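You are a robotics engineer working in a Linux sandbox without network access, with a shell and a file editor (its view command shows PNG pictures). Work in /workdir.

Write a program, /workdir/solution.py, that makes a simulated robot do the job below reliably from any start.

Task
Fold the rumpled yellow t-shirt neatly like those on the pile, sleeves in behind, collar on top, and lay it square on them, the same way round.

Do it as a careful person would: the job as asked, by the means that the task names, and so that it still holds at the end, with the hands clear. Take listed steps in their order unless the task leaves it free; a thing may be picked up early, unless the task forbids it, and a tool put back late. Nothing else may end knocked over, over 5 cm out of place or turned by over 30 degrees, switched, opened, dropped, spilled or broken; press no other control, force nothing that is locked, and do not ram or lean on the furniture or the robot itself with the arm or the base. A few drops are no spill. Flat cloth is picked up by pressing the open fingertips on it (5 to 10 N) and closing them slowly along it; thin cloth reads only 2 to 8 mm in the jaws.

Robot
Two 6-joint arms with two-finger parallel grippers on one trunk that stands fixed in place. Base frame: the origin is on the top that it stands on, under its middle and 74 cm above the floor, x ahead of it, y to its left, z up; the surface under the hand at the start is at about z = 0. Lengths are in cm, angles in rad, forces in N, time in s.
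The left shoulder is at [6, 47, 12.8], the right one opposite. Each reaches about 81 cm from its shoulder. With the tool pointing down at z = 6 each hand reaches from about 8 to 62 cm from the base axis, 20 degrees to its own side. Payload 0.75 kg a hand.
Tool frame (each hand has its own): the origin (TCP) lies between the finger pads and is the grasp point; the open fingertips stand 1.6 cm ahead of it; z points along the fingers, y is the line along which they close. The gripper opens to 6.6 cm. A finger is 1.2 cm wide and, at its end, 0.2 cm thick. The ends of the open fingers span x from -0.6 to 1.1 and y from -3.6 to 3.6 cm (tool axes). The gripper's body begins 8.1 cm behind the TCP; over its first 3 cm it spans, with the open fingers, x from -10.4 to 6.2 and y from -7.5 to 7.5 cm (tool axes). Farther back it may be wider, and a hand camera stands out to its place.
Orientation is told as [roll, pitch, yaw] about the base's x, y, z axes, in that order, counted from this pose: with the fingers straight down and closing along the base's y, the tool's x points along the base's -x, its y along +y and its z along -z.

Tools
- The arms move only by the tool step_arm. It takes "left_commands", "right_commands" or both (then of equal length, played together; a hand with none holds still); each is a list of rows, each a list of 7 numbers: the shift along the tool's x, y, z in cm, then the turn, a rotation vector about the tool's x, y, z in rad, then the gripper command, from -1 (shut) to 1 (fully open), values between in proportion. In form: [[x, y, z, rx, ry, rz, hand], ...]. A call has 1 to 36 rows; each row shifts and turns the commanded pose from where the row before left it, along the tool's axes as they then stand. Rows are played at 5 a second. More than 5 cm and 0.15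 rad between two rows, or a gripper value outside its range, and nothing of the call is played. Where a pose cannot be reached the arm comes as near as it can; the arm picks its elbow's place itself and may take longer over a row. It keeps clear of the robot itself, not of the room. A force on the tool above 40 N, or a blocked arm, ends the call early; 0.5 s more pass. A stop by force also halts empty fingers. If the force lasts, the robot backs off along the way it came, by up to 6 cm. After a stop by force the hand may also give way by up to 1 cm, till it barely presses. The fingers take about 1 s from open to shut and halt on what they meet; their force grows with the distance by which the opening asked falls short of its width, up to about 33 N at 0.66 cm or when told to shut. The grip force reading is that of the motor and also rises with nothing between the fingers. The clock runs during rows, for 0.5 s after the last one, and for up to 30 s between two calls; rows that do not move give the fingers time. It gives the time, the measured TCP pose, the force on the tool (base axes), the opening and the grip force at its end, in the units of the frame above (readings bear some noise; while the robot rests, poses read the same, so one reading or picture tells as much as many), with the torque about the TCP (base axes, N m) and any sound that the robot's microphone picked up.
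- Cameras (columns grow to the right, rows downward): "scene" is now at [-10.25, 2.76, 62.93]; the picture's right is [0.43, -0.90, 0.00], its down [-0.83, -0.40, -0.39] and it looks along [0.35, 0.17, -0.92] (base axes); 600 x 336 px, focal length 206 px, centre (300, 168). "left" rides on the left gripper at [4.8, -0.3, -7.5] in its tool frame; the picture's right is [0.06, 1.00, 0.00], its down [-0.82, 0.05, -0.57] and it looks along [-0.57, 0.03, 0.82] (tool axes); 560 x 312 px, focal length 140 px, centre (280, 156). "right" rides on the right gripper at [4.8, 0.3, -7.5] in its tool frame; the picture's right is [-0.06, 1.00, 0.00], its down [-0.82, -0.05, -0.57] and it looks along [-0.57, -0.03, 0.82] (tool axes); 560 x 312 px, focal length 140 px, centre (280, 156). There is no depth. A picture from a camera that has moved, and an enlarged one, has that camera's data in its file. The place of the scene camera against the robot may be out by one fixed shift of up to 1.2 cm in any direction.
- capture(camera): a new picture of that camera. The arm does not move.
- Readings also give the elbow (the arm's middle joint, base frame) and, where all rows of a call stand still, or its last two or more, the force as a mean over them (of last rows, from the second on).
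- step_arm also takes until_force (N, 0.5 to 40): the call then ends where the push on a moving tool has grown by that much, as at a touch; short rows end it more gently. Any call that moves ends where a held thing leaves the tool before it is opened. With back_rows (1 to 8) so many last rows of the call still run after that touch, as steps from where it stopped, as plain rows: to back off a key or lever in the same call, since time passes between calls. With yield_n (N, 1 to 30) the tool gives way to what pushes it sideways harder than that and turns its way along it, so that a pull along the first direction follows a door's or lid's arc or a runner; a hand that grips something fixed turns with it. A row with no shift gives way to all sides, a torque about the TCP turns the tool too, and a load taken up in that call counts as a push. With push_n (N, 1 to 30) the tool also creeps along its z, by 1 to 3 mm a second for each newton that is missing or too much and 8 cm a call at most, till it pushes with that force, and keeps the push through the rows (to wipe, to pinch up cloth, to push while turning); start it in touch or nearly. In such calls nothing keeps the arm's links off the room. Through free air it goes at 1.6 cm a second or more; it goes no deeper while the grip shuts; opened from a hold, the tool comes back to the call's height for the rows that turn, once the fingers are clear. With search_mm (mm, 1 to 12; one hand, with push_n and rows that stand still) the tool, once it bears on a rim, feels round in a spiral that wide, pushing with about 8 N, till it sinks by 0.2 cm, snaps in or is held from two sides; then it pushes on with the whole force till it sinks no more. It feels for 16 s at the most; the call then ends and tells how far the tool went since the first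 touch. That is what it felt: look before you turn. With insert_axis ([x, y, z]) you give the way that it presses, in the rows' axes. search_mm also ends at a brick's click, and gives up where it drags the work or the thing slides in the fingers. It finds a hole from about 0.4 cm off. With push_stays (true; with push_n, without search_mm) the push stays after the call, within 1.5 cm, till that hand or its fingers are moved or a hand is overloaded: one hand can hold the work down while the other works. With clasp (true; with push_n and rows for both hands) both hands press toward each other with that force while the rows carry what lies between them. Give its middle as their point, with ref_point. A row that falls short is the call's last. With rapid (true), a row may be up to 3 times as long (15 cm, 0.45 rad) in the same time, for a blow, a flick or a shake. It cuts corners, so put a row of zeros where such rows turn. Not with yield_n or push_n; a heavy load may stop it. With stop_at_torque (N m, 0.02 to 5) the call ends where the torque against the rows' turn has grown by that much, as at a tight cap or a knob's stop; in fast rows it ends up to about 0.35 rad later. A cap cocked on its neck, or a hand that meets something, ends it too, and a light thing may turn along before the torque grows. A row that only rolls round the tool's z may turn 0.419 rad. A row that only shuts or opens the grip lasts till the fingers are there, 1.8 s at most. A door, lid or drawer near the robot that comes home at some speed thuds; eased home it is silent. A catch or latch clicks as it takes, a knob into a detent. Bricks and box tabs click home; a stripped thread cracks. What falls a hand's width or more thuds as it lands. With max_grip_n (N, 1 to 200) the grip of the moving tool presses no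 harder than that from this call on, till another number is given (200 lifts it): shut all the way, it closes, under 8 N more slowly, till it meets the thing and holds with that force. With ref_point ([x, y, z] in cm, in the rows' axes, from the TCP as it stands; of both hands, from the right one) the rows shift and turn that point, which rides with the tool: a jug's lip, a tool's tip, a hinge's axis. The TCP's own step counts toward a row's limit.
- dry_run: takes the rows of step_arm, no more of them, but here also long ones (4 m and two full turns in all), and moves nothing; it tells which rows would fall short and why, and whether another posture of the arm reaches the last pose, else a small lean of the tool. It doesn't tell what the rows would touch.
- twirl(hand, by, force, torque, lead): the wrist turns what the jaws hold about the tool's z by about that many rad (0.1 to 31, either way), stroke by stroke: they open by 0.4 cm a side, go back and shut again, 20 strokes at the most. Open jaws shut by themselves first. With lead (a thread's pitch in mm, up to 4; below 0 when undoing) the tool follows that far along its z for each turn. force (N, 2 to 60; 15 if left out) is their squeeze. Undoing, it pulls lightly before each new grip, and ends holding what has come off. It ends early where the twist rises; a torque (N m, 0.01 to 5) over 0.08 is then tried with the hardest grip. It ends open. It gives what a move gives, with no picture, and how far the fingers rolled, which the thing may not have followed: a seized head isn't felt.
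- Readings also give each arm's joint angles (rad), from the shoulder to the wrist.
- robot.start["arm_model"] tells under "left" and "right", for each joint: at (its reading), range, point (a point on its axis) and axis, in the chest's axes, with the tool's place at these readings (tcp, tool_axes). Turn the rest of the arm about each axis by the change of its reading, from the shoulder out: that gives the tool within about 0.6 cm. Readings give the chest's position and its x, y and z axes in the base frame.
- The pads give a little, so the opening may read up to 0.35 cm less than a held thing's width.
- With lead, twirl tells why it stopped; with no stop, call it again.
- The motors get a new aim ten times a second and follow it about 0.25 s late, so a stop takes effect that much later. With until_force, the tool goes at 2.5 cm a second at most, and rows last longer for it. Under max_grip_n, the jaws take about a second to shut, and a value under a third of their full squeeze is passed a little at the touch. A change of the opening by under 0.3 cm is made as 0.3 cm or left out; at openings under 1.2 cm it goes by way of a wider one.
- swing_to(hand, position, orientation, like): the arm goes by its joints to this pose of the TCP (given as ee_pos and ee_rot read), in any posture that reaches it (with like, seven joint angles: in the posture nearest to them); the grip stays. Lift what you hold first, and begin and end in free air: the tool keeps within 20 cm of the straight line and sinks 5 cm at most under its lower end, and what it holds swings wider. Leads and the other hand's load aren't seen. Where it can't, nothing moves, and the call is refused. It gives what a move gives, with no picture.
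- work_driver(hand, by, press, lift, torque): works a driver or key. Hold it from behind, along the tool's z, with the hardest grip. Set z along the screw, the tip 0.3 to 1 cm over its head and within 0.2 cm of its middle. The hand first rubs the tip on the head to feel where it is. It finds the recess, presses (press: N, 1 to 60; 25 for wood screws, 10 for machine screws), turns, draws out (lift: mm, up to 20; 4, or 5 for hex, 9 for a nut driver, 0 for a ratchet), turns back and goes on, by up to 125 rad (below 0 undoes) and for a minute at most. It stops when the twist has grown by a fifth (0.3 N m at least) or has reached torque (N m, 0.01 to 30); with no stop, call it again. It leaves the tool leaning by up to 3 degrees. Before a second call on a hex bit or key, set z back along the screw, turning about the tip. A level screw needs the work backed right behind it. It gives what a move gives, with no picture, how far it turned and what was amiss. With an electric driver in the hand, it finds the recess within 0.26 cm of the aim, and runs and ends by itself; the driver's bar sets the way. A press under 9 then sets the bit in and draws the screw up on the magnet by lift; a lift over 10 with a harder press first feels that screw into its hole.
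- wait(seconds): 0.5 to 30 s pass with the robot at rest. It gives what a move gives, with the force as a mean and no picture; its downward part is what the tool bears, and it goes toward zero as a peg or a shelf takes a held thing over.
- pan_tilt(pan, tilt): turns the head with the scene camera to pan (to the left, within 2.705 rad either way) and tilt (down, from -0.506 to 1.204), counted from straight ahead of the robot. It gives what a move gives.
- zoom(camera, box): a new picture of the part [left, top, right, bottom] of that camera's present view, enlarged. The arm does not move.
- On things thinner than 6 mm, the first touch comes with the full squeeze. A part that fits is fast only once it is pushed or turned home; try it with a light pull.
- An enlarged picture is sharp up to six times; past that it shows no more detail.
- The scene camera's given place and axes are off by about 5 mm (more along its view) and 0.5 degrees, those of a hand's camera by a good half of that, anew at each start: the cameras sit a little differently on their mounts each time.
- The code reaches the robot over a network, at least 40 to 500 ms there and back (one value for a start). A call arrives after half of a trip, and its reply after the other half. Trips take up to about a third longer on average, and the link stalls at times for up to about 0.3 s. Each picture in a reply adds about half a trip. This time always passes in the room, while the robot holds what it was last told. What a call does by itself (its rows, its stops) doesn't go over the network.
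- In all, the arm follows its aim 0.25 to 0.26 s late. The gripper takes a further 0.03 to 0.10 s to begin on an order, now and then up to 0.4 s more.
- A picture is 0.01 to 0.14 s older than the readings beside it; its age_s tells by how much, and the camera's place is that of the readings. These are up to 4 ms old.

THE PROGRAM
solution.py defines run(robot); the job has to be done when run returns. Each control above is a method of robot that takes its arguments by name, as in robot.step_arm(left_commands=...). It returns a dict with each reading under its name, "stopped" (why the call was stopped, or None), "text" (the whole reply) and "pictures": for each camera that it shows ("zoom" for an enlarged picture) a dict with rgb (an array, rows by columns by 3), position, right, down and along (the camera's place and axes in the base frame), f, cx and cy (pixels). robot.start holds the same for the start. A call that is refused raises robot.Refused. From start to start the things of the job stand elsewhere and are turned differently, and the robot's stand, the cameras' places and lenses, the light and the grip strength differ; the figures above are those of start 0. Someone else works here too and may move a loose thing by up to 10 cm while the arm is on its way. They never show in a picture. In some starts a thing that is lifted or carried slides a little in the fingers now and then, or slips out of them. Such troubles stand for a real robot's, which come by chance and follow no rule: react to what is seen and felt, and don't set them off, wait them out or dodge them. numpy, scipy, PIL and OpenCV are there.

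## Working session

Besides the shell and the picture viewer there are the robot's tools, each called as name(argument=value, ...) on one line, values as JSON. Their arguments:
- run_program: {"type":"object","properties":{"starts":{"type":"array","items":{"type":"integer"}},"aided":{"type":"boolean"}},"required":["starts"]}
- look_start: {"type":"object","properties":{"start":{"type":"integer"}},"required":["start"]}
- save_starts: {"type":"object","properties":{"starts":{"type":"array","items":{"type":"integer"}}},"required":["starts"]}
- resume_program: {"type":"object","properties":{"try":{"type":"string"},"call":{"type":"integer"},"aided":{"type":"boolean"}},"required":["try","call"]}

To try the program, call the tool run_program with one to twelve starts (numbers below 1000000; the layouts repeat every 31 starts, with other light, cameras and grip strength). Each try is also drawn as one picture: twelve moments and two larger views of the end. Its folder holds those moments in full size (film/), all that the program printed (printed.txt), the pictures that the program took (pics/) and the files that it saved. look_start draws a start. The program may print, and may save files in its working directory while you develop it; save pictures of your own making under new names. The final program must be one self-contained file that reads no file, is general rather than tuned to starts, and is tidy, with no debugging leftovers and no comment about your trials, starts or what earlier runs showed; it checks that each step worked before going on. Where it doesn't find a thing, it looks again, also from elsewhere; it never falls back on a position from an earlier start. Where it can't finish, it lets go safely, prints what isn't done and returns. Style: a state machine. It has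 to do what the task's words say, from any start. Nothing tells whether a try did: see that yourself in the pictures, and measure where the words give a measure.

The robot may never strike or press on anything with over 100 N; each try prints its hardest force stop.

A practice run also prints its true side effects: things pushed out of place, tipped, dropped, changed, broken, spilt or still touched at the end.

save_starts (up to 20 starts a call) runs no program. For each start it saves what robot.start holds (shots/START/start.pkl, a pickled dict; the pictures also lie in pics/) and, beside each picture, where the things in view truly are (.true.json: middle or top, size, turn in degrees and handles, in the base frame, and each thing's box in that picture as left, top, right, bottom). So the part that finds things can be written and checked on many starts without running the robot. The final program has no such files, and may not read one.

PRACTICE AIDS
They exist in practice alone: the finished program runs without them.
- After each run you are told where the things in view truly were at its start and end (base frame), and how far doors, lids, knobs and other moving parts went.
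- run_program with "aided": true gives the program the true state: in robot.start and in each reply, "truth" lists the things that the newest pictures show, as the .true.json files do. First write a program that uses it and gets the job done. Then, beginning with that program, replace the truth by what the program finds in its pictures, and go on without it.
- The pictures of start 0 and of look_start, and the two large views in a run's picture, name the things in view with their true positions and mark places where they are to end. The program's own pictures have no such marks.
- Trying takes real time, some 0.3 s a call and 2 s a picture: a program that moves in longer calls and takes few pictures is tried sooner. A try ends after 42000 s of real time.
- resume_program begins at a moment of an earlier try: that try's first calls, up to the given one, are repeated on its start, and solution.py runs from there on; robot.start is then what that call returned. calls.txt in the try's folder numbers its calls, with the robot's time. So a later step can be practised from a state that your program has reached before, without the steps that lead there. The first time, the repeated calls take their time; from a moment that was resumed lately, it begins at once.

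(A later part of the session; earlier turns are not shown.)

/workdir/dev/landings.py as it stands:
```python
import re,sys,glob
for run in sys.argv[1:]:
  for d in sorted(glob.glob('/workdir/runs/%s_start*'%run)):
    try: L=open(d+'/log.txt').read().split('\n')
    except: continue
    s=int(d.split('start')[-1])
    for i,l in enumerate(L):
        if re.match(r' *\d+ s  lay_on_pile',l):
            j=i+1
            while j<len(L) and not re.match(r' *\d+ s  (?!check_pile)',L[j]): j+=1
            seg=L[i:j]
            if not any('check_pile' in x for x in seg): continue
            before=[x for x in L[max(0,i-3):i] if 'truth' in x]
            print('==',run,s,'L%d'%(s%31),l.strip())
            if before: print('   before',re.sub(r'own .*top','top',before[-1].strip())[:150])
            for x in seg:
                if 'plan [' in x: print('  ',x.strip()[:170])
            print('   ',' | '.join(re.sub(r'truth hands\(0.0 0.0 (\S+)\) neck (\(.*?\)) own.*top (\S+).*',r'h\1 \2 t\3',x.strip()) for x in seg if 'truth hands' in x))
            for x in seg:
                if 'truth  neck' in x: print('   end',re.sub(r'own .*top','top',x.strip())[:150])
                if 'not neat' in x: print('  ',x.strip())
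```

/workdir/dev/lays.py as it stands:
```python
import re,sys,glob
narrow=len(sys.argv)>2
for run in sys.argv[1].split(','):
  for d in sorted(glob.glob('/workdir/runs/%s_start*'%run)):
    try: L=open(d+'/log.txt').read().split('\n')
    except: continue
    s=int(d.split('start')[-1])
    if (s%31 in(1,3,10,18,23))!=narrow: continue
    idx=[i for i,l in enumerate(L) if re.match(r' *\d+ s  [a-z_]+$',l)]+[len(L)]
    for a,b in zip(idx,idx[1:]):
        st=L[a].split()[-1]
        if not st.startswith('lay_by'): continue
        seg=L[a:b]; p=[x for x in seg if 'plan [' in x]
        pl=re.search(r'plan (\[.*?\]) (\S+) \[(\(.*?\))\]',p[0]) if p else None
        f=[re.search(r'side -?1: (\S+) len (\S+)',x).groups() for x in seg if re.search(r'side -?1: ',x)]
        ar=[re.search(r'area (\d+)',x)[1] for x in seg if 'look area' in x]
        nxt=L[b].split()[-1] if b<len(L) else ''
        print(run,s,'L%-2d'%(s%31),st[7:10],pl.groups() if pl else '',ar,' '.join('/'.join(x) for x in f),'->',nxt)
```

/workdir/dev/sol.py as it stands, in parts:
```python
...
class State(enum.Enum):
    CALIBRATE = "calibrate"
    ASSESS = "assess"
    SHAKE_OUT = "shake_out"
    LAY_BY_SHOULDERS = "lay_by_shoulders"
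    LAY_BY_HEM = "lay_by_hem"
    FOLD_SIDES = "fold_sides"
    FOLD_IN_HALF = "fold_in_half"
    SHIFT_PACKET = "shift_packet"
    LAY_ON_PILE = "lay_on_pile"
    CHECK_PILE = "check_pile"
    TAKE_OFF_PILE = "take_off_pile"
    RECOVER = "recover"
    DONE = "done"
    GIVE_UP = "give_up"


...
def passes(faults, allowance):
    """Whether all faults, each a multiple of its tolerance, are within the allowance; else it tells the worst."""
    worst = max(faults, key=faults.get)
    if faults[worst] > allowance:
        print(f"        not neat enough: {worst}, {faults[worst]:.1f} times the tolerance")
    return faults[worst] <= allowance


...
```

run_program(starts=[384,385,388,389,392,373,375,382,390,395,376,394], aided=true)

```text
start 384: the program ran to its end; ended at 268 s after 141 calls; force stops 0; side effects: none; picture: runs/036_start384/film.png
truly, at the start (base frame, cm): yellow t-shirt middle [17.2, 20.6, 2.6], its own corners (two of the hem, then the upper outer ends) [[18.6, 19.3, 0.1], [17.7, 26.0, 0.1], [17.1, 30.1, 0.5], [20.4, 11.3, 0.1]], the middle of its top edge [21.7, 31.2, 0.1], 24% lying open; folded yellow t-shirt middle [30.0, -26.0, 5.2], turned -102.0 degrees; folded yellow t-shirt middle [30.6, -26.3, 3.1], turned -101.0 degrees; folded yellow t-shirt middle [29.9, -26.6, 1.0], turned -104.0 degrees; water bottle middle [53.0, -80.0, 10.7], turned -78.0 degrees; lunch box lid middle [52.7, 61.9, 6.7], turned to -0.0 degrees (shut 0.0, open 105.0); lunch box middle [53.0, 62.0, 2.2], turned -78.0 degrees
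truly, at the end (base frame, cm): yellow t-shirt middle [28.1, -25.3, 7.7], its own corners (two of the hem, then the upper outer ends) [[35.2, -22.3, 7.4], [34.4, -33.5, 7.3], [34.1, -22.8, 8.0], [35.3, -28.4, 7.5]], the middle of its top edge [39.0, -28.8, 6.4], 29% lying open; folded yellow t-shirt middle [30.0, -25.9, 5.2], turned -102.0 degrees; folded yellow t-shirt middle [30.6, -26.3, 3.1], turned -101.0 degrees; lunch box lid middle [52.7, 61.9, 6.7], turned to -0.0 degrees (shut 0.0, open 105.0); folded yellow t-shirt middle [29.9, -26.6, 1.0], turned -104.0 degrees; lunch box middle [53.0, 62.0, 2.2], turned -78.0 degrees; lid middle [53.0, -80.0, 21.0], turned -78.0 degrees; water bottle middle [53.0, -80.0, 10.7], turned -78.0 degrees
truly, parts that move: lunch box lid turns from 0 (shut) to 105 (open) degrees: -0 at the start, -0 to -0 on the way, -0 at the end

start 385: the program ran to its end; ended at 207 s after 124 calls; force stops 0; side effects: none; picture: runs/036_start385/film.png
truly, at the start (base frame, cm): yellow t-shirt middle [24.5, 3.7, 2.6], its own corners (two of the hem, then the upper outer ends) [[25.9, 2.4, 0.1], [25.1, 9.0, 0.1], [24.5, 13.2, 0.5], [27.6, -5.6, 0.1]], the middle of its top edge [29.1, 14.3, 0.1], 24% lying open; folded yellow t-shirt middle [28.6, -32.8, 5.2], turned -57.0 degrees; lunch box lid middle [52.7, 51.9, 6.7], turned to -0.0 degrees (shut 0.0, open 105.0); folded yellow t-shirt middle [28.7, -32.5, 3.1], turned -56.0 degrees; folded yellow t-shirt middle [28.6, -33.4, 1.0], turned -59.0 degrees; lunch box middle [53.0, 52.0, 2.2], turned -78.0 degrees
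truly, at the end (base frame, cm): yellow t-shirt middle [27.8, -32.5, 7.7], its own corners (two of the hem, then the upper outer ends) [[31.2, -25.2, 6.7], [35.7, -29.2, 6.9], [31.4, -26.6, 7.6], [35.0, -29.6, 8.0]], the middle of its top edge [37.8, -27.4, 6.4], 29% lying open; folded yellow t-shirt middle [28.6, -32.8, 5.2], turned -57.0 degrees; folded yellow t-shirt middle [28.7, -32.5, 3.1], turned -56.0 degrees; lunch box lid middle [52.7, 51.9, 6.7], turned to -0.0 degrees (shut 0.0, open 105.0); folded yellow t-shirt middle [28.6, -33.4, 1.0], turned -59.0 degrees; lunch box middle [53.0, 52.0, 2.2], turned -78.0 degrees
truly, parts that move: lunch box lid turns from 0 (shut) to 105 (open) degrees: -0 at the start, -0 to -0 on the way, -0 at the end

start 388: the program ran to its end; ended at 444 s after 258 calls; force stops 0; side effects: shirt is still touched; picture: runs/036_start388/film.png
truly, at the start (base frame, cm): yellow t-shirt middle [16.3, 6.2, 2.6], its own corners (two of the hem, then the upper outer ends) [[17.9, 5.2, 0.1], [15.6, 11.5, 0.1], [14.1, 15.4, 0.5], [21.5, -2.2, 0.1]], the middle of its top edge [18.3, 17.5, 0.1], 24% lying open; lunch box lid middle [52.7, 56.9, 6.7], turned to -0.0 degrees (shut 0.0, open 105.0); lunch box middle [53.0, 57.0, 2.2], turned -78.0 degrees; folded yellow t-shirt middle [29.3, -32.2, 5.2], turned -109.0 degrees; folded yellow t-shirt middle [29.8, -32.0, 3.1], turned -108.0 degrees; folded yellow t-shirt middle [29.1, -32.2, 1.0], turned -111.0 degrees
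truly, at the end (base frame, cm): yellow t-shirt middle [20.7, 9.7, 11.9], its own corners (two of the hem, then the upper outer ends) [[22.3, 8.4, 2.5], [18.3, 6.0, 4.4], [26.4, 11.7, 8.6], [18.6, 5.0, 7.7]], the middle of its top edge [24.5, 7.3, 3.1], 15% lying open; folded yellow t-shirt middle [29.2, -32.2, 5.2], turned -109.0 degrees; folded yellow t-shirt middle [29.8, -32.1, 3.1], turned -108.0 degrees; folded yellow t-shirt middle [29.0, -32.4, 1.0], turned -110.0 degrees
truly, parts that move: lunch box lid turns from 0 (shut) to 105 (open) degrees: -0 at the start, -0 to -0 on the way, -0 at the end

start 389: the program ran to its end; ended at 468 s after 278 calls; force stops 0; side effects: none; picture: runs/036_start389/film.png
truly, at the start (base frame, cm): yellow t-shirt middle [21.6, 4.9, 2.6], its own corners (two of the hem, then the upper outer ends) [[23.4, 4.5, 0.1], [19.2, 9.7, 0.1], [16.5, 13.0, 0.5], [29.1, -1.4, 0.1]], the middle of its top edge [19.9, 16.3, 0.1], 24% lying open; folded yellow t-shirt middle [28.7, -29.3, 5.2], turned -120.0 degrees; folded yellow t-shirt middle [29.2, -28.7, 3.1], turned -118.0 degrees; folded yellow t-shirt middle [28.4, -29.0, 1.0], turned -121.0 degrees
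truly, at the end (base frame, cm): yellow t-shirt middle [28.0, -27.6, 7.7], its own corners (two of the hem, then the upper outer ends) [[38.2, -25.2, 6.7], [30.5, -36.5, 6.4], [35.5, -28.3, 7.9], [32.7, -29.4, 8.4]], the middle of its top edge [37.0, -31.7, 6.4], 29% lying open; folded yellow t-shirt middle [28.7, -29.3, 5.2], turned -119.0 degrees; lunch box lid middle [52.7, 51.9, 6.7], turned to -0.0 degrees (shut 0.0, open 105.0); folded yellow t-shirt middle [29.2, -28.7, 3.1], turned -118.0 degrees; folded yellow t-shirt middle [28.4, -29.0, 1.0], turned -121.0 degrees; lunch box middle [53.0, 52.0, 2.2], turned -78.0 degrees
truly, parts that move: lunch box lid turns from 0 (shut) to 105 (open) degrees: -0 at the start, -0 to -0 on the way, -0 at the end

start 392: the program ran to its end; ended at 487 s after 279 calls; force stops 0; side effects: shirt is still touched; picture: runs/036_start392/film.png
truly, at the start (base frame, cm): yellow t-shirt middle [18.8, 11.4, 2.6], its own corners (two of the hem, then the upper outer ends) [[20.5, 10.5, 0.1], [17.9, 16.7, 0.1], [16.2, 20.5, 0.5], [24.4, 3.3, 0.1]], the middle of its top edge [20.3, 22.8, 0.1], 24% lying open; folded yellow t-shirt middle [26.3, -25.1, 5.2], turned -115.0 degrees; folded yellow t-shirt middle [26.8, -24.6, 3.1], turned -114.0 degrees; folded yellow t-shirt middle [26.0, -24.8, 1.0], turned -117.0 degrees
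truly, at the end (base frame, cm): yellow t-shirt middle [28.5, -14.8, 20.6], its own corners (two of the hem, then the upper outer ends) [[30.1, -14.3, 12.9], [28.6, -19.6, 12.2], [30.6, -10.9, 15.7], [31.9, -18.4, 15.2]], the middle of its top edge [31.9, -16.0, 10.4], 13% lying open; folded yellow t-shirt middle [26.3, -25.1, 5.2], turned -115.0 degrees; folded yellow t-shirt middle [26.8, -24.6, 3.1], turned -114.0 degrees; folded yellow t-shirt middle [26.0, -24.8, 1.0], turned -117.0 degrees
truly, parts that move: lunch box lid turns from 0 (shut) to 105 (open) degrees: -0 at the start, -0 to -0 on the way, -0 at the end

start 373: the program ran to its end; ended at 439 s after 227 calls; force stops 0; side effects: shirt is still touched; picture: runs/036_start373/film.png
truly, at the start (base frame, cm): yellow t-shirt middle [17.4, -13.9, 2.6], its own corners (two of the hem, then the upper outer ends) [[15.5, -13.8, 0.1], [20.5, -18.2, 0.1], [23.7, -21.0, 0.5], [8.9, -8.9, 0.1]], the middle of its top edge [21.0, -24.8, 0.1], 24% lying open; folded yellow t-shirt middle [11.1, 22.4, 5.2], turned 106.0 degrees; folded yellow t-shirt middle [10.7, 21.6, 3.1], turned 107.0 degrees; folded yellow t-shirt middle [11.0, 22.1, 1.0], turned 104.0 degrees
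truly, at the end (base frame, cm): yellow t-shirt middle [17.5, -0.8, 0.7], its own corners (two of the hem, then the upper outer ends) [[2.2, -12.4, 1.3], [15.7, -15.3, 0.8], [35.0, 13.6, 0.7], [23.6, -18.3, 0.1]], the middle of its top edge [32.7, 6.1, 0.4], 52% lying open; folded yellow t-shirt middle [11.1, 22.4, 5.2], turned 106.0 degrees; folded yellow t-shirt middle [10.7, 21.6, 3.1], turned 107.0 degrees; folded yellow t-shirt middle [11.0, 22.1, 1.0], turned 104.0 degrees

start 375: the program ran to its end; ended at 440 s after 241 calls; force stops 0; side effects: shirt on the floor; picture: runs/036_start375/film.png
truly, at the start (base frame, cm): yellow t-shirt middle [20.1, -18.6, 2.6], its own corners (two of the hem, then the upper outer ends) [[18.2, -18.2, 0.1], [22.4, -23.4, 0.1], [25.1, -26.7, 0.5], [12.5, -12.3, 0.1]], the middle of its top edge [21.7, -30.0, 0.1], 24% lying open; folded yellow t-shirt middle [13.4, 23.1, 5.2], turned 90.0 degrees; folded yellow t-shirt middle [12.6, 22.6, 3.1], turned 91.0 degrees; folded yellow t-shirt middle [13.4, 23.4, 1.0], turned 88.0 degrees; blue paint bottle middle [32.0, 83.5, 2.4], turned 30.0 degrees
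truly, at the end (base frame, cm): yellow t-shirt middle [43.8, -13.4, -72.1], its own corners (two of the hem, then the upper outer ends) [[36.7, -23.2, -73.8], [40.9, -18.6, -71.4], [61.1, -2.5, -73.9], [36.4, -27.7, -73.1]], the middle of its top edge [40.3, -10.6, -69.0], 27% lying open; folded yellow t-shirt middle [13.4, 23.1, 5.2], turned 90.0 degrees; folded yellow t-shirt middle [12.6, 22.6, 3.1], turned 91.0 degrees; blue paint bottle middle [32.0, 83.5, 2.4], turned 30.0 degrees; green paint bottle middle [23.5, 83.5, 2.4], turned 110.0 degrees
truly, parts that move: lunch box lid turns from 0 (shut) to 105 (open) degrees: -0 at the start, -0 to -0 on the way, -0 at the end

start 382: the program ran to its end; ended at 375 s after 239 calls; force stops 0; side effects: shirt on the floor; picture: runs/036_start382/film.png
truly, at the start (base frame, cm): yellow t-shirt middle [17.9, -22.4, 2.6], its own corners (two of the hem, then the upper outer ends) [[16.0, -22.4, 0.1], [21.1, -26.7, 0.1], [24.3, -29.4, 0.5], [9.3, -17.6, 0.1]], the middle of its top edge [21.7, -33.3, 0.1], 24% lying open; folded yellow t-shirt middle [20.1, 16.8, 5.2], turned 116.0 degrees; folded yellow t-shirt middle [19.9, 16.5, 3.1], turned 117.0 degrees; folded yellow t-shirt middle [20.1, 17.3, 1.0], turned 114.0 degrees
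truly, at the end (base frame, cm): yellow t-shirt middle [61.3, 12.4, -71.7], its own corners (two of the hem, then the upper outer ends) [[62.8, 17.9, -73.4], [58.6, 16.9, -73.7], [61.0, 19.0, -71.9], [66.3, 3.6, -73.9]], the middle of its top edge [52.7, 17.9, -73.7], 22% lying open; folded yellow t-shirt middle [20.2, 17.5, 5.2], turned 111.0 degrees; folded yellow t-shirt middle [19.9, 16.8, 3.1], turned 115.0 degrees; folded yellow t-shirt middle [20.1, 17.5, 1.0], turned 113.0 degrees; blue paint bottle middle [32.0, 83.5, 2.4], turned 30.0 degrees
truly, parts that move: lunch box lid turns from 0 (shut) to 105 (open) degrees: -0 at the start, -0 to -0 on the way, -0 at the end

start 390: the program ran to its end; ended at 429 s after 244 calls; force stops 1, the hardest at 40 N; side effects: none; picture: runs/036_start390/film.png
truly, at the start (base frame, cm): yellow t-shirt middle [13.4, -14.2, 2.6], its own corners (two of the hem, then the upper outer ends) [[11.5, -14.2, 0.1], [16.8, -18.3, 0.1], [20.2, -20.8, 0.5], [4.5, -9.9, 0.1]], the middle of its top edge [17.8, -24.8, 0.1], 24% lying open
truly, at the end (base frame, cm): yellow t-shirt middle [29.2, -18.0, -1.5], its own corners (two of the hem, then the upper outer ends) [[31.6, 0.7, 0.2], [37.4, -5.1, -19.4], [23.1, -8.4, 1.7], [13.7, -27.2, 0.1]], the middle of its top edge [22.7, -32.8, 0.6], 42% lying open; folded yellow t-shirt middle [3.2, 23.2, 5.2], turned 71.0 degrees; folded yellow t-shirt middle [2.7, 23.1, 3.1], turned 72.0 degrees

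start 395: the program ran to its end; ended at 441 s after 289 calls; force stops 0; side effects: shirt is still touched; picture: runs/036_start395/film.png
truly, at the start (base frame, cm): yellow t-shirt middle [20.3, -19.2, 2.6], its own corners (two of the hem, then the upper outer ends) [[18.4, -19.3, 0.1], [23.8, -23.2, 0.1], [27.3, -25.6, 0.5], [11.3, -15.2, 0.1]], the middle of its top edge [25.0, -29.7, 0.1], 24% lying open; blue paint bottle middle [32.0, 83.5, 2.4], turned 30.0 degrees
truly, at the end (base frame, cm): yellow t-shirt middle [0.0, -17.8, 1.5], its own corners (two of the hem, then the upper outer ends) [[6.4, 6.7, 0.2], [15.4, -15.3, 0.5], [-3.1, -23.4, 3.0], [10.3, -22.4, 0.1]], the middle of its top edge [-11.4, -31.9, 1.4], 37% lying open; blue paint bottle middle [32.0, 83.5, 2.4], turned 30.0 degrees; green paint bottle middle [23.5, 83.5, 2.4], turned 110.0 degrees
truly, parts that move: lunch box lid turns from 0 (shut) to 105 (open) degrees: -0 at the start, -0 to -0 on the way, -0 at the end

start 376: the program ran to its end; ended at 225 s after 132 calls; force stops 0; side effects: none; picture: runs/036_start376/film.png
truly, at the start (base frame, cm): yellow t-shirt middle [19.5, 13.5, 2.6], its own corners (two of the hem, then the upper outer ends) [[21.3, 12.9, 0.1], [17.7, 18.5, 0.1], [15.3, 22.1, 0.5], [26.4, 6.4, 0.1]], the middle of its top edge [19.0, 25.0, 0.1], 24% lying open; folded yellow t-shirt middle [23.5, -18.7, 5.2], turned -112.0 degrees; folded yellow t-shirt middle [24.0, -18.4, 3.1], turned -111.0 degrees; folded yellow t-shirt middle [23.3, -18.6, 1.0], turned -113.0 degrees; lunch box lid middle [52.7, 56.9, 6.7], turned to -0.0 degrees (shut 0.0, open 105.0); water bottle middle [53.0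, -85.0, 10.7], turned -78.0 degrees; lunch box middle [53.0, 57.0, 2.2], turned -78.0 degrees
truly, at the end (base frame, cm): yellow t-shirt middle [22.7, -18.3, 7.8], its own corners (two of the hem, then the upper outer ends) [[31.5, -16.1, 6.9], [27.5, -26.3, 7.0], [30.0, -15.5, 8.8], [26.1, -24.1, 8.6]], the middle of its top edge [33.1, -22.3, 6.4], 26% lying open; lunch box lid middle [52.7, 56.9, 6.7], turned to -0.0 degrees (shut 0.0, open 105.0); lunch box middle [53.0, 57.0, 2.2], turned -78.0 degrees; folded yellow t-shirt middle [23.5, -18.7, 5.2], turned -112.0 degrees; folded yellow t-shirt middle [24.0, -18.4, 3.1], turned -111.0 degrees; folded yellow t-shirt middle [23.3, -18.6, 1.0], turned -113.0 degrees; lid middle [53.0, -85.0, 21.0], turned -78.0 degrees
truly, parts that move: lunch box lid turns from 0 (shut) to 105 (open) degrees: -0 at the start, -0 to -0 on the way, -0 at the end

start 394: the program ran to its end; ended at 484 s after 266 calls; force stops 0; side effects: none; picture: runs/036_start394/film.png
truly, at the start (base frame, cm): yellow t-shirt middle [15.9, 11.1, 2.6], its own corners (two of the hem, then the upper outer ends) [[17.4, 9.9, 0.1], [15.7, 16.4, 0.1], [14.5, 20.5, 0.5], [20.3, 2.2, 0.1]], the middle of its top edge [18.9, 22.1, 0.1], 24% lying open; lunch box lid middle [47.7, 56.9, 6.7], turned to -0.0 degrees (shut 0.0, open 105.0); folded yellow t-shirt middle [18.1, -24.2, 5.2], turned -108.0 degrees; folded yellow t-shirt middle [18.6, -24.2, 3.1], turned -107.0 degrees; folded yellow t-shirt middle [17.9, -24.4, 1.0], turned -109.0 degrees; lunch box middle [48.0, 57.0, 2.2], turned -78.0 degrees; water bottle middle [48.0, -85.0, 10.7], turned -78.0 degrees
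truly, at the end (base frame, cm): yellow t-shirt middle [29.8, 5.6, 0.8], its own corners (two of the hem, then the upper outer ends) [[12.3, 19.5, 0.4], [10.8, -3.5, 0.2], [34.2, -8.9, 0.1], [44.1, 15.4, 2.0]], the middle of its top edge [48.0, 4.4, 0.8], 75% lying open; lunch box lid middle [47.7, 56.9, 6.7], turned to -0.0 degrees (shut 0.0, open 105.0); lunch box middle [48.0, 57.0, 2.2], turned -78.0 degrees; folded yellow t-shirt middle [18.1, -24.2, 5.2], turned -108.0 degrees; folded yellow t-shirt middle [18.6, -24.2, 3.1], turned -107.0 degrees; folded yellow t-shirt middle [17.9, -24.4, 1.0], turned -109.0 degrees; lid middle [48.0, -85.0, 21.0], turned -78.0 degrees; water bottle middle [48.0, -85.0, 10.7], turned -78.0 degrees
truly, parts that move: lunch box lid turns from 0 (shut) to 105 (open) degrees: -0 at the start, -0 to -0 on the way, -0 at the end
```

```bash
cd /workdir; for s in 384 385 388 389 392 373 375 382 390 395 376 394; do echo "== $s"; grep -E '^\[[0-9]+\] [0-9]+s/[0-9]+ [A-Z_]+$|setback|not neat|Not done|lies folded|Error' runs/036_start$s/log.txt | sed -E 's/^\[[0-9]+\] ([0-9]+)s\/[0-9]+ /\1:/; s/^ +//; s/not neat enough: /!/; s/ times the tolerance//; s/LAY_BY_SHOULDERS/ls/; s/LAY_BY_HEM/lh/; s/SHAKE_OUT/sh/; s/FOLD_SIDES/fan/; s/FOLD_IN_HALF/half/; s/LAY_ON_PILE/pile/; s/CHECK_PILE/chk/; s/CALIBRATE/cal/' | tr '\n' ' '; echo; done
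```

```text
== 384
0:cal 13:sh 66:ls 99:fan !left crease, 1.3 136:fan 172:half 203:pile 263:chk 266:DONE The shirt lies folded on the pile. FINISHED [141] 266s/4402 setbacks 0 
== 385
0:cal 12:sh 60:ls 90:fan 122:half 149:pile 201:chk 206:DONE The shirt lies folded on the pile. FINISHED [124] 206s/3835 setbacks 0 
== 388
0:cal 12:sh 58:ls 86:fan !collar off centre, 1.3 116:fan 147:half 172:pile 220:chk !warp, 1.3 224:TAKE_OFF_PILE 270:lh 300:ls 327:lh 355:fan 385:half 410:pile if time.time() - S.began > BASE['cut']: raise TimeoutError('cut') TimeoutError: cut FINISHED [258] 444s/6605 setbacks 0 
== 389
0:cal 12:sh 58:ls 87:fan 120:half 146:pile 198:chk !overhang, 1.4 201:TAKE_OFF_PILE 250:lh 279:fan !left crease, 1.2 312:fan !width at the hem, 1.5 343:fan 374:half 400:pile 452:chk !overhang, 1.5 457:GIVE_UP Not done: the shirt does not lie neatly folded on the pile. FINISHED [278] 468s/6368 setbacks 0 
== 392
0:cal 12:sh 59:ls 89:lh 119:fan 151:half 177:pile 224:chk !shift along, 1.3 227:TAKE_OFF_PILE 274:lh 305:ls 334:fan 368:half 394:SHIFT_PACKET 417:pile 449:pile if time.time() - S.began > BASE['cut']: raise TimeoutError('cut') TimeoutError: cut FINISHED [279] 487s/6614 setbacks 0 
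== 373
0:cal 13:sh 89:ls 126:sh 197:lh 234:sh 308:sh 358:sh 433:GIVE_UP if time.time() - S.began > BASE['cut']: raise TimeoutError('cut') TimeoutError: cut FINISHED [227] 439s/6605 setbacks 0 
== 375
0:cal 13:sh 95:ls 130:fan !width at the hem, 1.1 167:fan 203:half !slant of the fold, 1.4 !length, 4.9 231:sh 289:lh 325:sh setback: the shirt is nowhere to be seen 388:RECOVER setback: the shirt is nowhere to be seen 409:RECOVER setback: the shirt is nowhere to be seen 429:GIVE_UP Not done: the shirt does not lie neatly folded on the pile. FINISHED [241] 440s/5613 setbacks 3 
== 382
0:cal 11:sh 57:lh setback: the hands cannot work there 57:sh setback: a move was stopped: stopped in row 9 (right hand): the held thing left the tool; the commanded pose is now the measured one 73:RECOVER 84:sh 156:sh 226:ls 259:ls setback: the hands cannot work there 259:sh setback: the fingers did not catch the cloth 314:RECOVER setback: the shirt is nowhere to be seen 332:RECOVER setback: the shirt is nowhere to be seen 349:RECOVER setback: the shirt is nowhere to be seen 366:GIVE_UP Not done: the shirt does not lie neatly folded on the pile. FINISHED [239] 375s/4751 setbacks 7 
== 390
0:cal 12:sh 90:ls 128:ls 166:lh setback: a move was stopped: stopped in row 1 (left hand): the force on the tool passed its limit at 40 N (the readings are from after the stop); the commanded pose is now the measured one 185:RECOVER setback: it found no way there; nothing moved 190:RECOVER 203:ls 236:ls 271:sh 323:ls setback: the fingers did not catch the cloth 359:RECOVER 372:ls setback: the fingers did not catch the cloth 406:RECOVER 418:GIVE_UP Not done: the shirt does not lie neatly folded on the pile. FINISHED [243] 429s/5840 setbacks 4 
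== 395
0:cal 12:sh 87:ls setback: the fingers did not catch the cloth 172:RECOVER 186:ls setback: the fingers did not catch the cloth 268:RECOVER 282:sh setback: a hand fell short of its pose 294:RECOVER 306:sh 367:sh if time.time() - S.began > BASE['cut']: raise TimeoutError('cut') TimeoutError: cut FINISHED [289] 441s/6610 setbacks 3 
== 376
0:cal 12:sh 80:ls 112:fan 145:half 172:pile 221:chk 225:DONE The shirt lies folded on the pile. FINISHED [132] 225s/3962 setbacks 0 
== 394
0:cal 10:sh 60:ls 89:fan !left crease, 1.1 124:fan !right crease, 1.5 155:fan !hem, 1.2 188:sh 238:lh 275:ls 304:lh 335:lh 366:sh 410:lh 440:lh 474:GIVE_UP Not done: the shirt does not lie neatly folded on the pile. FINISHED [266] 484s/6106 setbacks 0 
```

```bash
cd /workdir && python dev/landings.py 036; python dev/lays.py 036 n; python dev/fans.py 036 v
```

```text
== 036 376 L4 172 s  lay_on_pile
   before truth  neck (-0.2 0.2 0.2) top 3.6 open 0.28 corners (8.4 -0.9 0.7) (-8.6 0.0 1.3) (-9.1 -20.7 1.1) (8.3 -20.9 1.0)
   plan [0.0, 5.0, 10.0, 16.0, 26.0] 15.6 droop 0.65 [] {'l': ['sw12/0', '41/-30/-6', '86/-30/0', '41/0/-6'], 'r': ['sw0/0', '41/-30/-6', '41/-30/-6', '32/0/-6']} 1.0s
    h23.5 (-1.2 7.5 8.8) t28.2 | h25.6 (0.7 5.8 10.2) t29.0 | h19.2 (-1.0 6.4 4.1) t23.3 | h12.6 (-0.5 12.9 3.2) t16.7 | h7.5 (-0.6 16.7 6.4) t10.5
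   end truth  neck (0.0 10.6 6.4) top 10.5 open 0.26 corners (-9.6 9.5 6.6) (-8.0 -10.3 7.8) (8.5 -9.9 8.6) (8.9 9.3 6.9)
== 036 384 L12 203 s  lay_on_pile
   before truth  neck (-0.2 -0.0 0.2) top 3.3 open 0.31 corners (8.5 -1.5 0.9) (-11.5 -0.7 1.6) (-11.0 -21.4 1.1) (6.7 -21.6 1.1)
   plan [0.0, 5.0, 10.0, 16.0, 26.0] 33.8 droop 0.65 [] {'l': ['sw0/15', '41/-30/-6', '86/0/6', '41/0/-6'], 'r': ['sw0/0', '50/-30/-0', '41/-30/-6', '32/-0/-6']} 2.8s
    h24.1 (2.2 5.0 10.1) t28.5 | h26.0 (3.3 5.4 12.2) t31.2 | h19.0 (1.8 6.3 4.7) t23.0 | h12.0 (1.9 13.3 3.4) t16.4 | h7.6 (0.9 16.7 6.4) t11.6
   end truth  neck (0.9 9.8 6.4) top 10.9 open 0.29 corners (-10.5 8.4 7.5) (-8.2 -11.5 7.5) (9.1 -10.1 8.1) (10.5 7.6 6.5)
== 036 385 L13 149 s  lay_on_pile
   before truth  neck (-0.1 0.3 0.3) top 3.8 open 0.3 corners (9.8 -0.6 0.7) (-10.6 -1.6 1.1) (-9.1 -21.2 0.8) (7.7 -21.3 1.1)
   plan [0.0, 5.0, 10.0, 16.0, 26.0] 35.2 droop 0.65 [] {'l': ['sw-12/0', '41/-30/-6', '68/-30/-6', '77/-0/-12'], 'r': ['sw-12/0', '41/-30/-6', '41/-15/-0', '32/-0/-6']} 2.9
    h23.2 (-0.1 5.6 9.3) t27.3 | h24.9 (1.1 5.8 10.8) t28.0 | h18.9 (-0.9 6.4 4.5) t22.0 | h12.5 (-1.4 12.3 2.9) t15.6 | h9.0 (-1.5 16.3 6.3) t11.7
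   end truth  neck (0.8 10.9 6.4) top 10.4 open 0.29 corners (10.7 9.6 7.1) (-10.1 8.8 7.2) (-9.3 -10.1 7.8) (7.9 -10.2 6.9)
== 036 388 L16 172 s  lay_on_pile
   before truth  neck (-0.4 0.1 0.2) top 4.1 open 0.29 corners (-8.0 -1.1 2.2) (-9.4 -21.6 1.1) (8.0 -21.4 1.8) (8.4 -0.4 0.5)
   plan [0.0, 5.0, 10.0, 16.0, 26.0] 42.5 droop 0.45 [] {'l': ['sw12/15', '50/-15/-6', '86/15/12', '59/0/-6'], 'r': ['sw12/0', '41/-30/-6', '41/-30/-6', '32/-0/-6']} 4.0s
    h23.9 (0.2 6.5 8.7) t26.4 | h26.0 (0.7 6.1 11.2) t30.0 | h20.3 (-0.7 6.6 6.4) t23.1 | h11.8 (-0.7 11.1 6.6) t15.0 | h8.2 (-0.0 15.2 6.4) t11.7
   not neat enough: warp, 1.3 times the tolerance
   end truth  neck (-1.1 8.7 6.4) top 11.5 open 0.26 corners (-8.9 7.5 7.1) (-8.2 -11.0 8.0) (8.3 -11.6 7.1) (8.3 8.0 7.7)
== 036 389 L17 146 s  lay_on_pile
   before truth  neck (-0.4 0.1 0.2) top 4.0 open 0.29 corners (8.6 -0.3 1.0) (-10.6 -0.8 1.2) (-10.3 -21.1 0.9) (7.6 -21.7 0.8)
   plan [0.0, 5.0, 10.0, 16.0, 26.0] 45.3 droop 0.45 [] {'l': ['sw0/28', '41/-30/-6', '86/0/12', '41/0/-6'], 'r': ['sw0/0', '41/-30/-6', '41/-30/-6', '32/-15/-12']} 6.4s
    h23.5 (1.1 4.9 8.6) t27.0 | h25.5 (-0.0 5.4 11.0) t29.1 | h19.8 (-1.8 4.7 6.4) t23.1 | h11.4 (-2.0 9.6 6.4) t14.2 | h7.9 (-1.3 14.0 6.4) t10.9
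   not neat enough: overhang, 1.4 times the tolerance
   end truth  neck (-2.6 8.0 6.4) top 10.6 open 0.26 corners (-12.7 7.5 6.5) (-9.9 -10.2 7.7) (8.1 -10.0 7.4) (7.6 8.6 6.4)
== 036 389 L17 400 s  lay_on_pile
   before truth  neck (-0.0 0.1 0.2) top 3.3 open 0.3 corners (7.6 0.2 1.1) (-10.8 -1.1 0.7) (-10.9 -20.7 1.1) (8.2 -21.2 1.1)
   plan [0.0, 5.0, 10.0, 16.0, 26.0] 37.9 droop 0.45 [] {'l': ['sw0/28', '41/-30/-6', '86/-0/12', '41/0/0'], 'r': ['sw0/0', '41/-30/-6', '41/-30/-12', '32/-15/-12']} 3.9s
    h23.5 (1.1 4.6 8.8) t27.3 | h25.6 (-0.4 5.4 11.5) t29.4 | h19.1 (-1.5 6.0 6.4) t22.0 | h11.6 (-1.6 10.1 6.4) t15.0 | h7.9 (-1.0 14.6 6.4) t11.1
   not neat enough: overhang, 1.5 times the tolerance
   end truth  neck (-2.1 8.7 6.4) top 10.8 open 0.29 corners (-13.4 7.1 6.9) (-9.6 -11.1 8.2) (8.8 -10.0 8.2) (8.7 8.9 7.5)
== 036 392 L20 177 s  lay_on_pile
   before truth  neck (0.5 0.2 0.2) top 3.9 open 0.27 corners (9.1 -1.1 0.5) (-7.4 0.2 1.7) (-8.7 -20.8 1.7) (7.8 -21.8 1.6)
   plan [0.0, 5.0, 10.0, 16.0, 26.0] 27.0 droop 0.52 [] {'l': ['sw0/15', '41/-30/-6', '86/-15/12', '41/0/-6'], 'r': ['sw24/0', '50/-30/-0', '41/-30/-6', '32/0/-6']} 1.8s
    h23.9 (1.5 5.5 10.2) t27.3 | h26.0 (1.1 5.6 12.5) t29.6 | h20.0 (-0.0 4.3 6.5) t22.9 | h11.6 (0.2 9.4 6.4) t14.9 | h7.9 (-0.1 13.9 6.4) t11.3
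   not neat enough: shift along, 1.3 times the tolerance
   end truth  neck (-0.3 7.5 6.4) top 11.2 open 0.25 corners (-9.7 6.4 7.5) (-8.5 -11.6 7.8) (8.1 -11.9 7.6) (8.5 6.7 7.1)
036 373 L1  sho ('[102.5, 86.5]', '6.8', '([20.0, -9.0], -82)') ['876']  -> shake_out
036 373 L1  hem ('[132.5, 141.5]', '8.2', '([22.0, -9.0], 82)') ['530']  -> shake_out
036 375 L3  sho ('[53.2, 63.8]', '4.0', '([22.0, -11.0], -98)') ['1307'] 0.81/43.0 no/42.9 -> fold_sides
036 375 L3  hem ('[41.6, 69.7]', '10.2', '([17.0, -18.0], -172)') ['764']  -> shake_out
036 382 L10 hem  []  -> shake_out
036 382 L10 sho ('[121.9, 152.8]', '3.4', '([19.0, -18.0], -172)') ['1087'] no/17.8 no/43.2 -> lay_by_shoulders
036 382 L10 sho  []  -> shake_out
036 390 L18 sho ('[93.5, 82.0]', '6.1', '([20.0, -9.0], -82)') ['1045']  -> lay_by_shoulders
036 390 L18 sho ('[102.9, 103.7]', '14.5', '([20.0, -9.0], -82)') ['1088']  -> lay_by_hem
036 390 L18 hem ('[74.2, 127.8]', '20.9', '([13.0, -20.0], -172)') []  -> recover
036 390 L18 sho ('[126.7, 81.5]', '4.3', '([20.0, -9.0], -82)') ['983']  -> lay_by_shoulders
036 390 L18 sho ('[78.3, 136.7]', '3.9', '([20.0, -11.0], -90)') ['1154']  -> shake_out
036 390 L18 sho ('[95.8, 283.8]', '26.5', '([20.0, -11.0], -90)') []  -> recover
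036 390 L18 sho ('[74.7, 319.1]', '3.9', '([20.0, -11.0], -90)') []  -> recover
036 395 L23 sho ('[318.2, 160.4]', '4.0', '([17.0, -22.0], -7)') []  -> recover
036 395 L23 sho ('[320.2, 160.7]', '4.0', '([17.0, -22.0], -7)') []  -> recover
036 375     1l W 18.3 13.8 near 9.3 far 9.0 print 0.4 bulge 1.6 0.3 slope 0.14 len 43.1 top 1.2 grip 0.33 0.31
036 375 re  1l W 18.0 16.6 near 8.4 far 9.6 print 1.0 bulge 1.5 0.6 slope -0.08 len 42.0 top 1.2 grip 0.40 0.33
036 376     1r W 17.6 16.4 near 8.5 far 9.1 print -0.1 bulge 0.5 0.2 slope 0.04 len 42.7 top 1.1 grip 0.31 0.31
036 384    -1r W 17.1 17.1 near 8.1 far 9.0 print 0.1 bulge 2.2 0.1 slope 0.09 len 42.4 top 1.1 grip 0.31 0.34
036 384 re  1r W 19.0 17.7 near 8.1 far 10.9 print -0.7 bulge 0.3 0.3 slope -0.11 len 42.8 top 1.7 grip 0.37 0.40
036 385    -1r W 18.7 16.3 near 9.7 far 9.0 print -0.1 bulge 1.1 0.3 slope 0.01 len 42.3 top 1.0 grip 0.40 0.37
036 388     1l W 17.5 16.7 near 10.5 far 7.0 print -0.2 bulge 0.2 0.2 slope -0.00 len 41.9 top 1.4 grip 0.35 0.31
036 388 re  1l W 17.5 18.6 near 9.3 far 8.2 print 0.9 bulge 0.4 0.2 slope 0.10 len 42.3 top 1.6 grip 0.35 0.43
036 388     1l W 18.3 14.9 near 9.0 far 9.3 print -0.7 bulge 0.6 0.3 slope 0.06 len 42.4 top 1.2 grip 0.35 0.31
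036 389    -1r W 18.4 17.4 near 10.2 far 8.2 print 0.2 bulge 0.7 0.4 slope 0.09 len 42.5 top 1.1 grip 0.39 0.30
036 389    -1r W 17.4 15.8 near 7.8 far 9.6 print -0.7 bulge 2.0 0.2 slope -0.08 len 42.2 top 1.6 grip 0.28 0.39
036 389 re  1r W 20.5 20.9 near 8.8 far 11.7 print 0.1 bulge 0.1 0.6 slope 0.04 len 42.5 top 1.4 grip 0.67 0.51
036 389 re  1r W 19.4 18.7 near 7.9 far 11.5 print -0.0 bulge 0.4 0.2 slope 0.05 len 42.5 top 1.5 grip 0.48 0.44
036 392     1r W 18.1 15.9 near 8.1 far 10.0 print -0.5 bulge 0.9 0.1 slope -0.03 len 42.7 top 2.6 grip 0.42 0.29
036 392    -1r W 18.4 15.6 near 10.1 far 8.3 print 0.5 bulge 0.7 0.1 slope 0.08 len 42.3 top 1.2 grip 0.38 0.38
036 394    -1r W 19.8 17.6 near 11.3 far 8.5 print 1.4 bulge 0.3 0.2 slope 0.13 len 43.5 top 1.9 grip 0.34 0.34
036 394 re  1r W 16.9 12.9 near 7.5 far 9.4 print -2.0 bulge 2.5 0.4 slope -0.18 len 43.3 top 2.2 grip 0.45 0.25
036 394 re -1r W 18.6 14.6 near 8.5 far 10.1 print 1.2 bulge 0.7 0.7 slope -0.61 len 42.7 top 2.3 grip 0.34 0.39
036 first 11 
  med [18.3  16.3   9.3   9.   -0.1   0.7   0.2   0.06 42.4   1.2   0.35  0.31] 
  sd  [0.71 1.07 1.08 0.77 0.58 0.64 0.09 0.06 0.42 0.46 0.04 0.03]
036 refold 7 
  med [18.6  17.7   8.4  10.1   0.1   0.4   0.4  -0.08 42.5   1.6   0.4   0.4 ] 
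  sd  [1.12 2.5  0.55 1.16 1.05 0.8  0.19 0.22 0.38 0.38 0.11 0.08]
```

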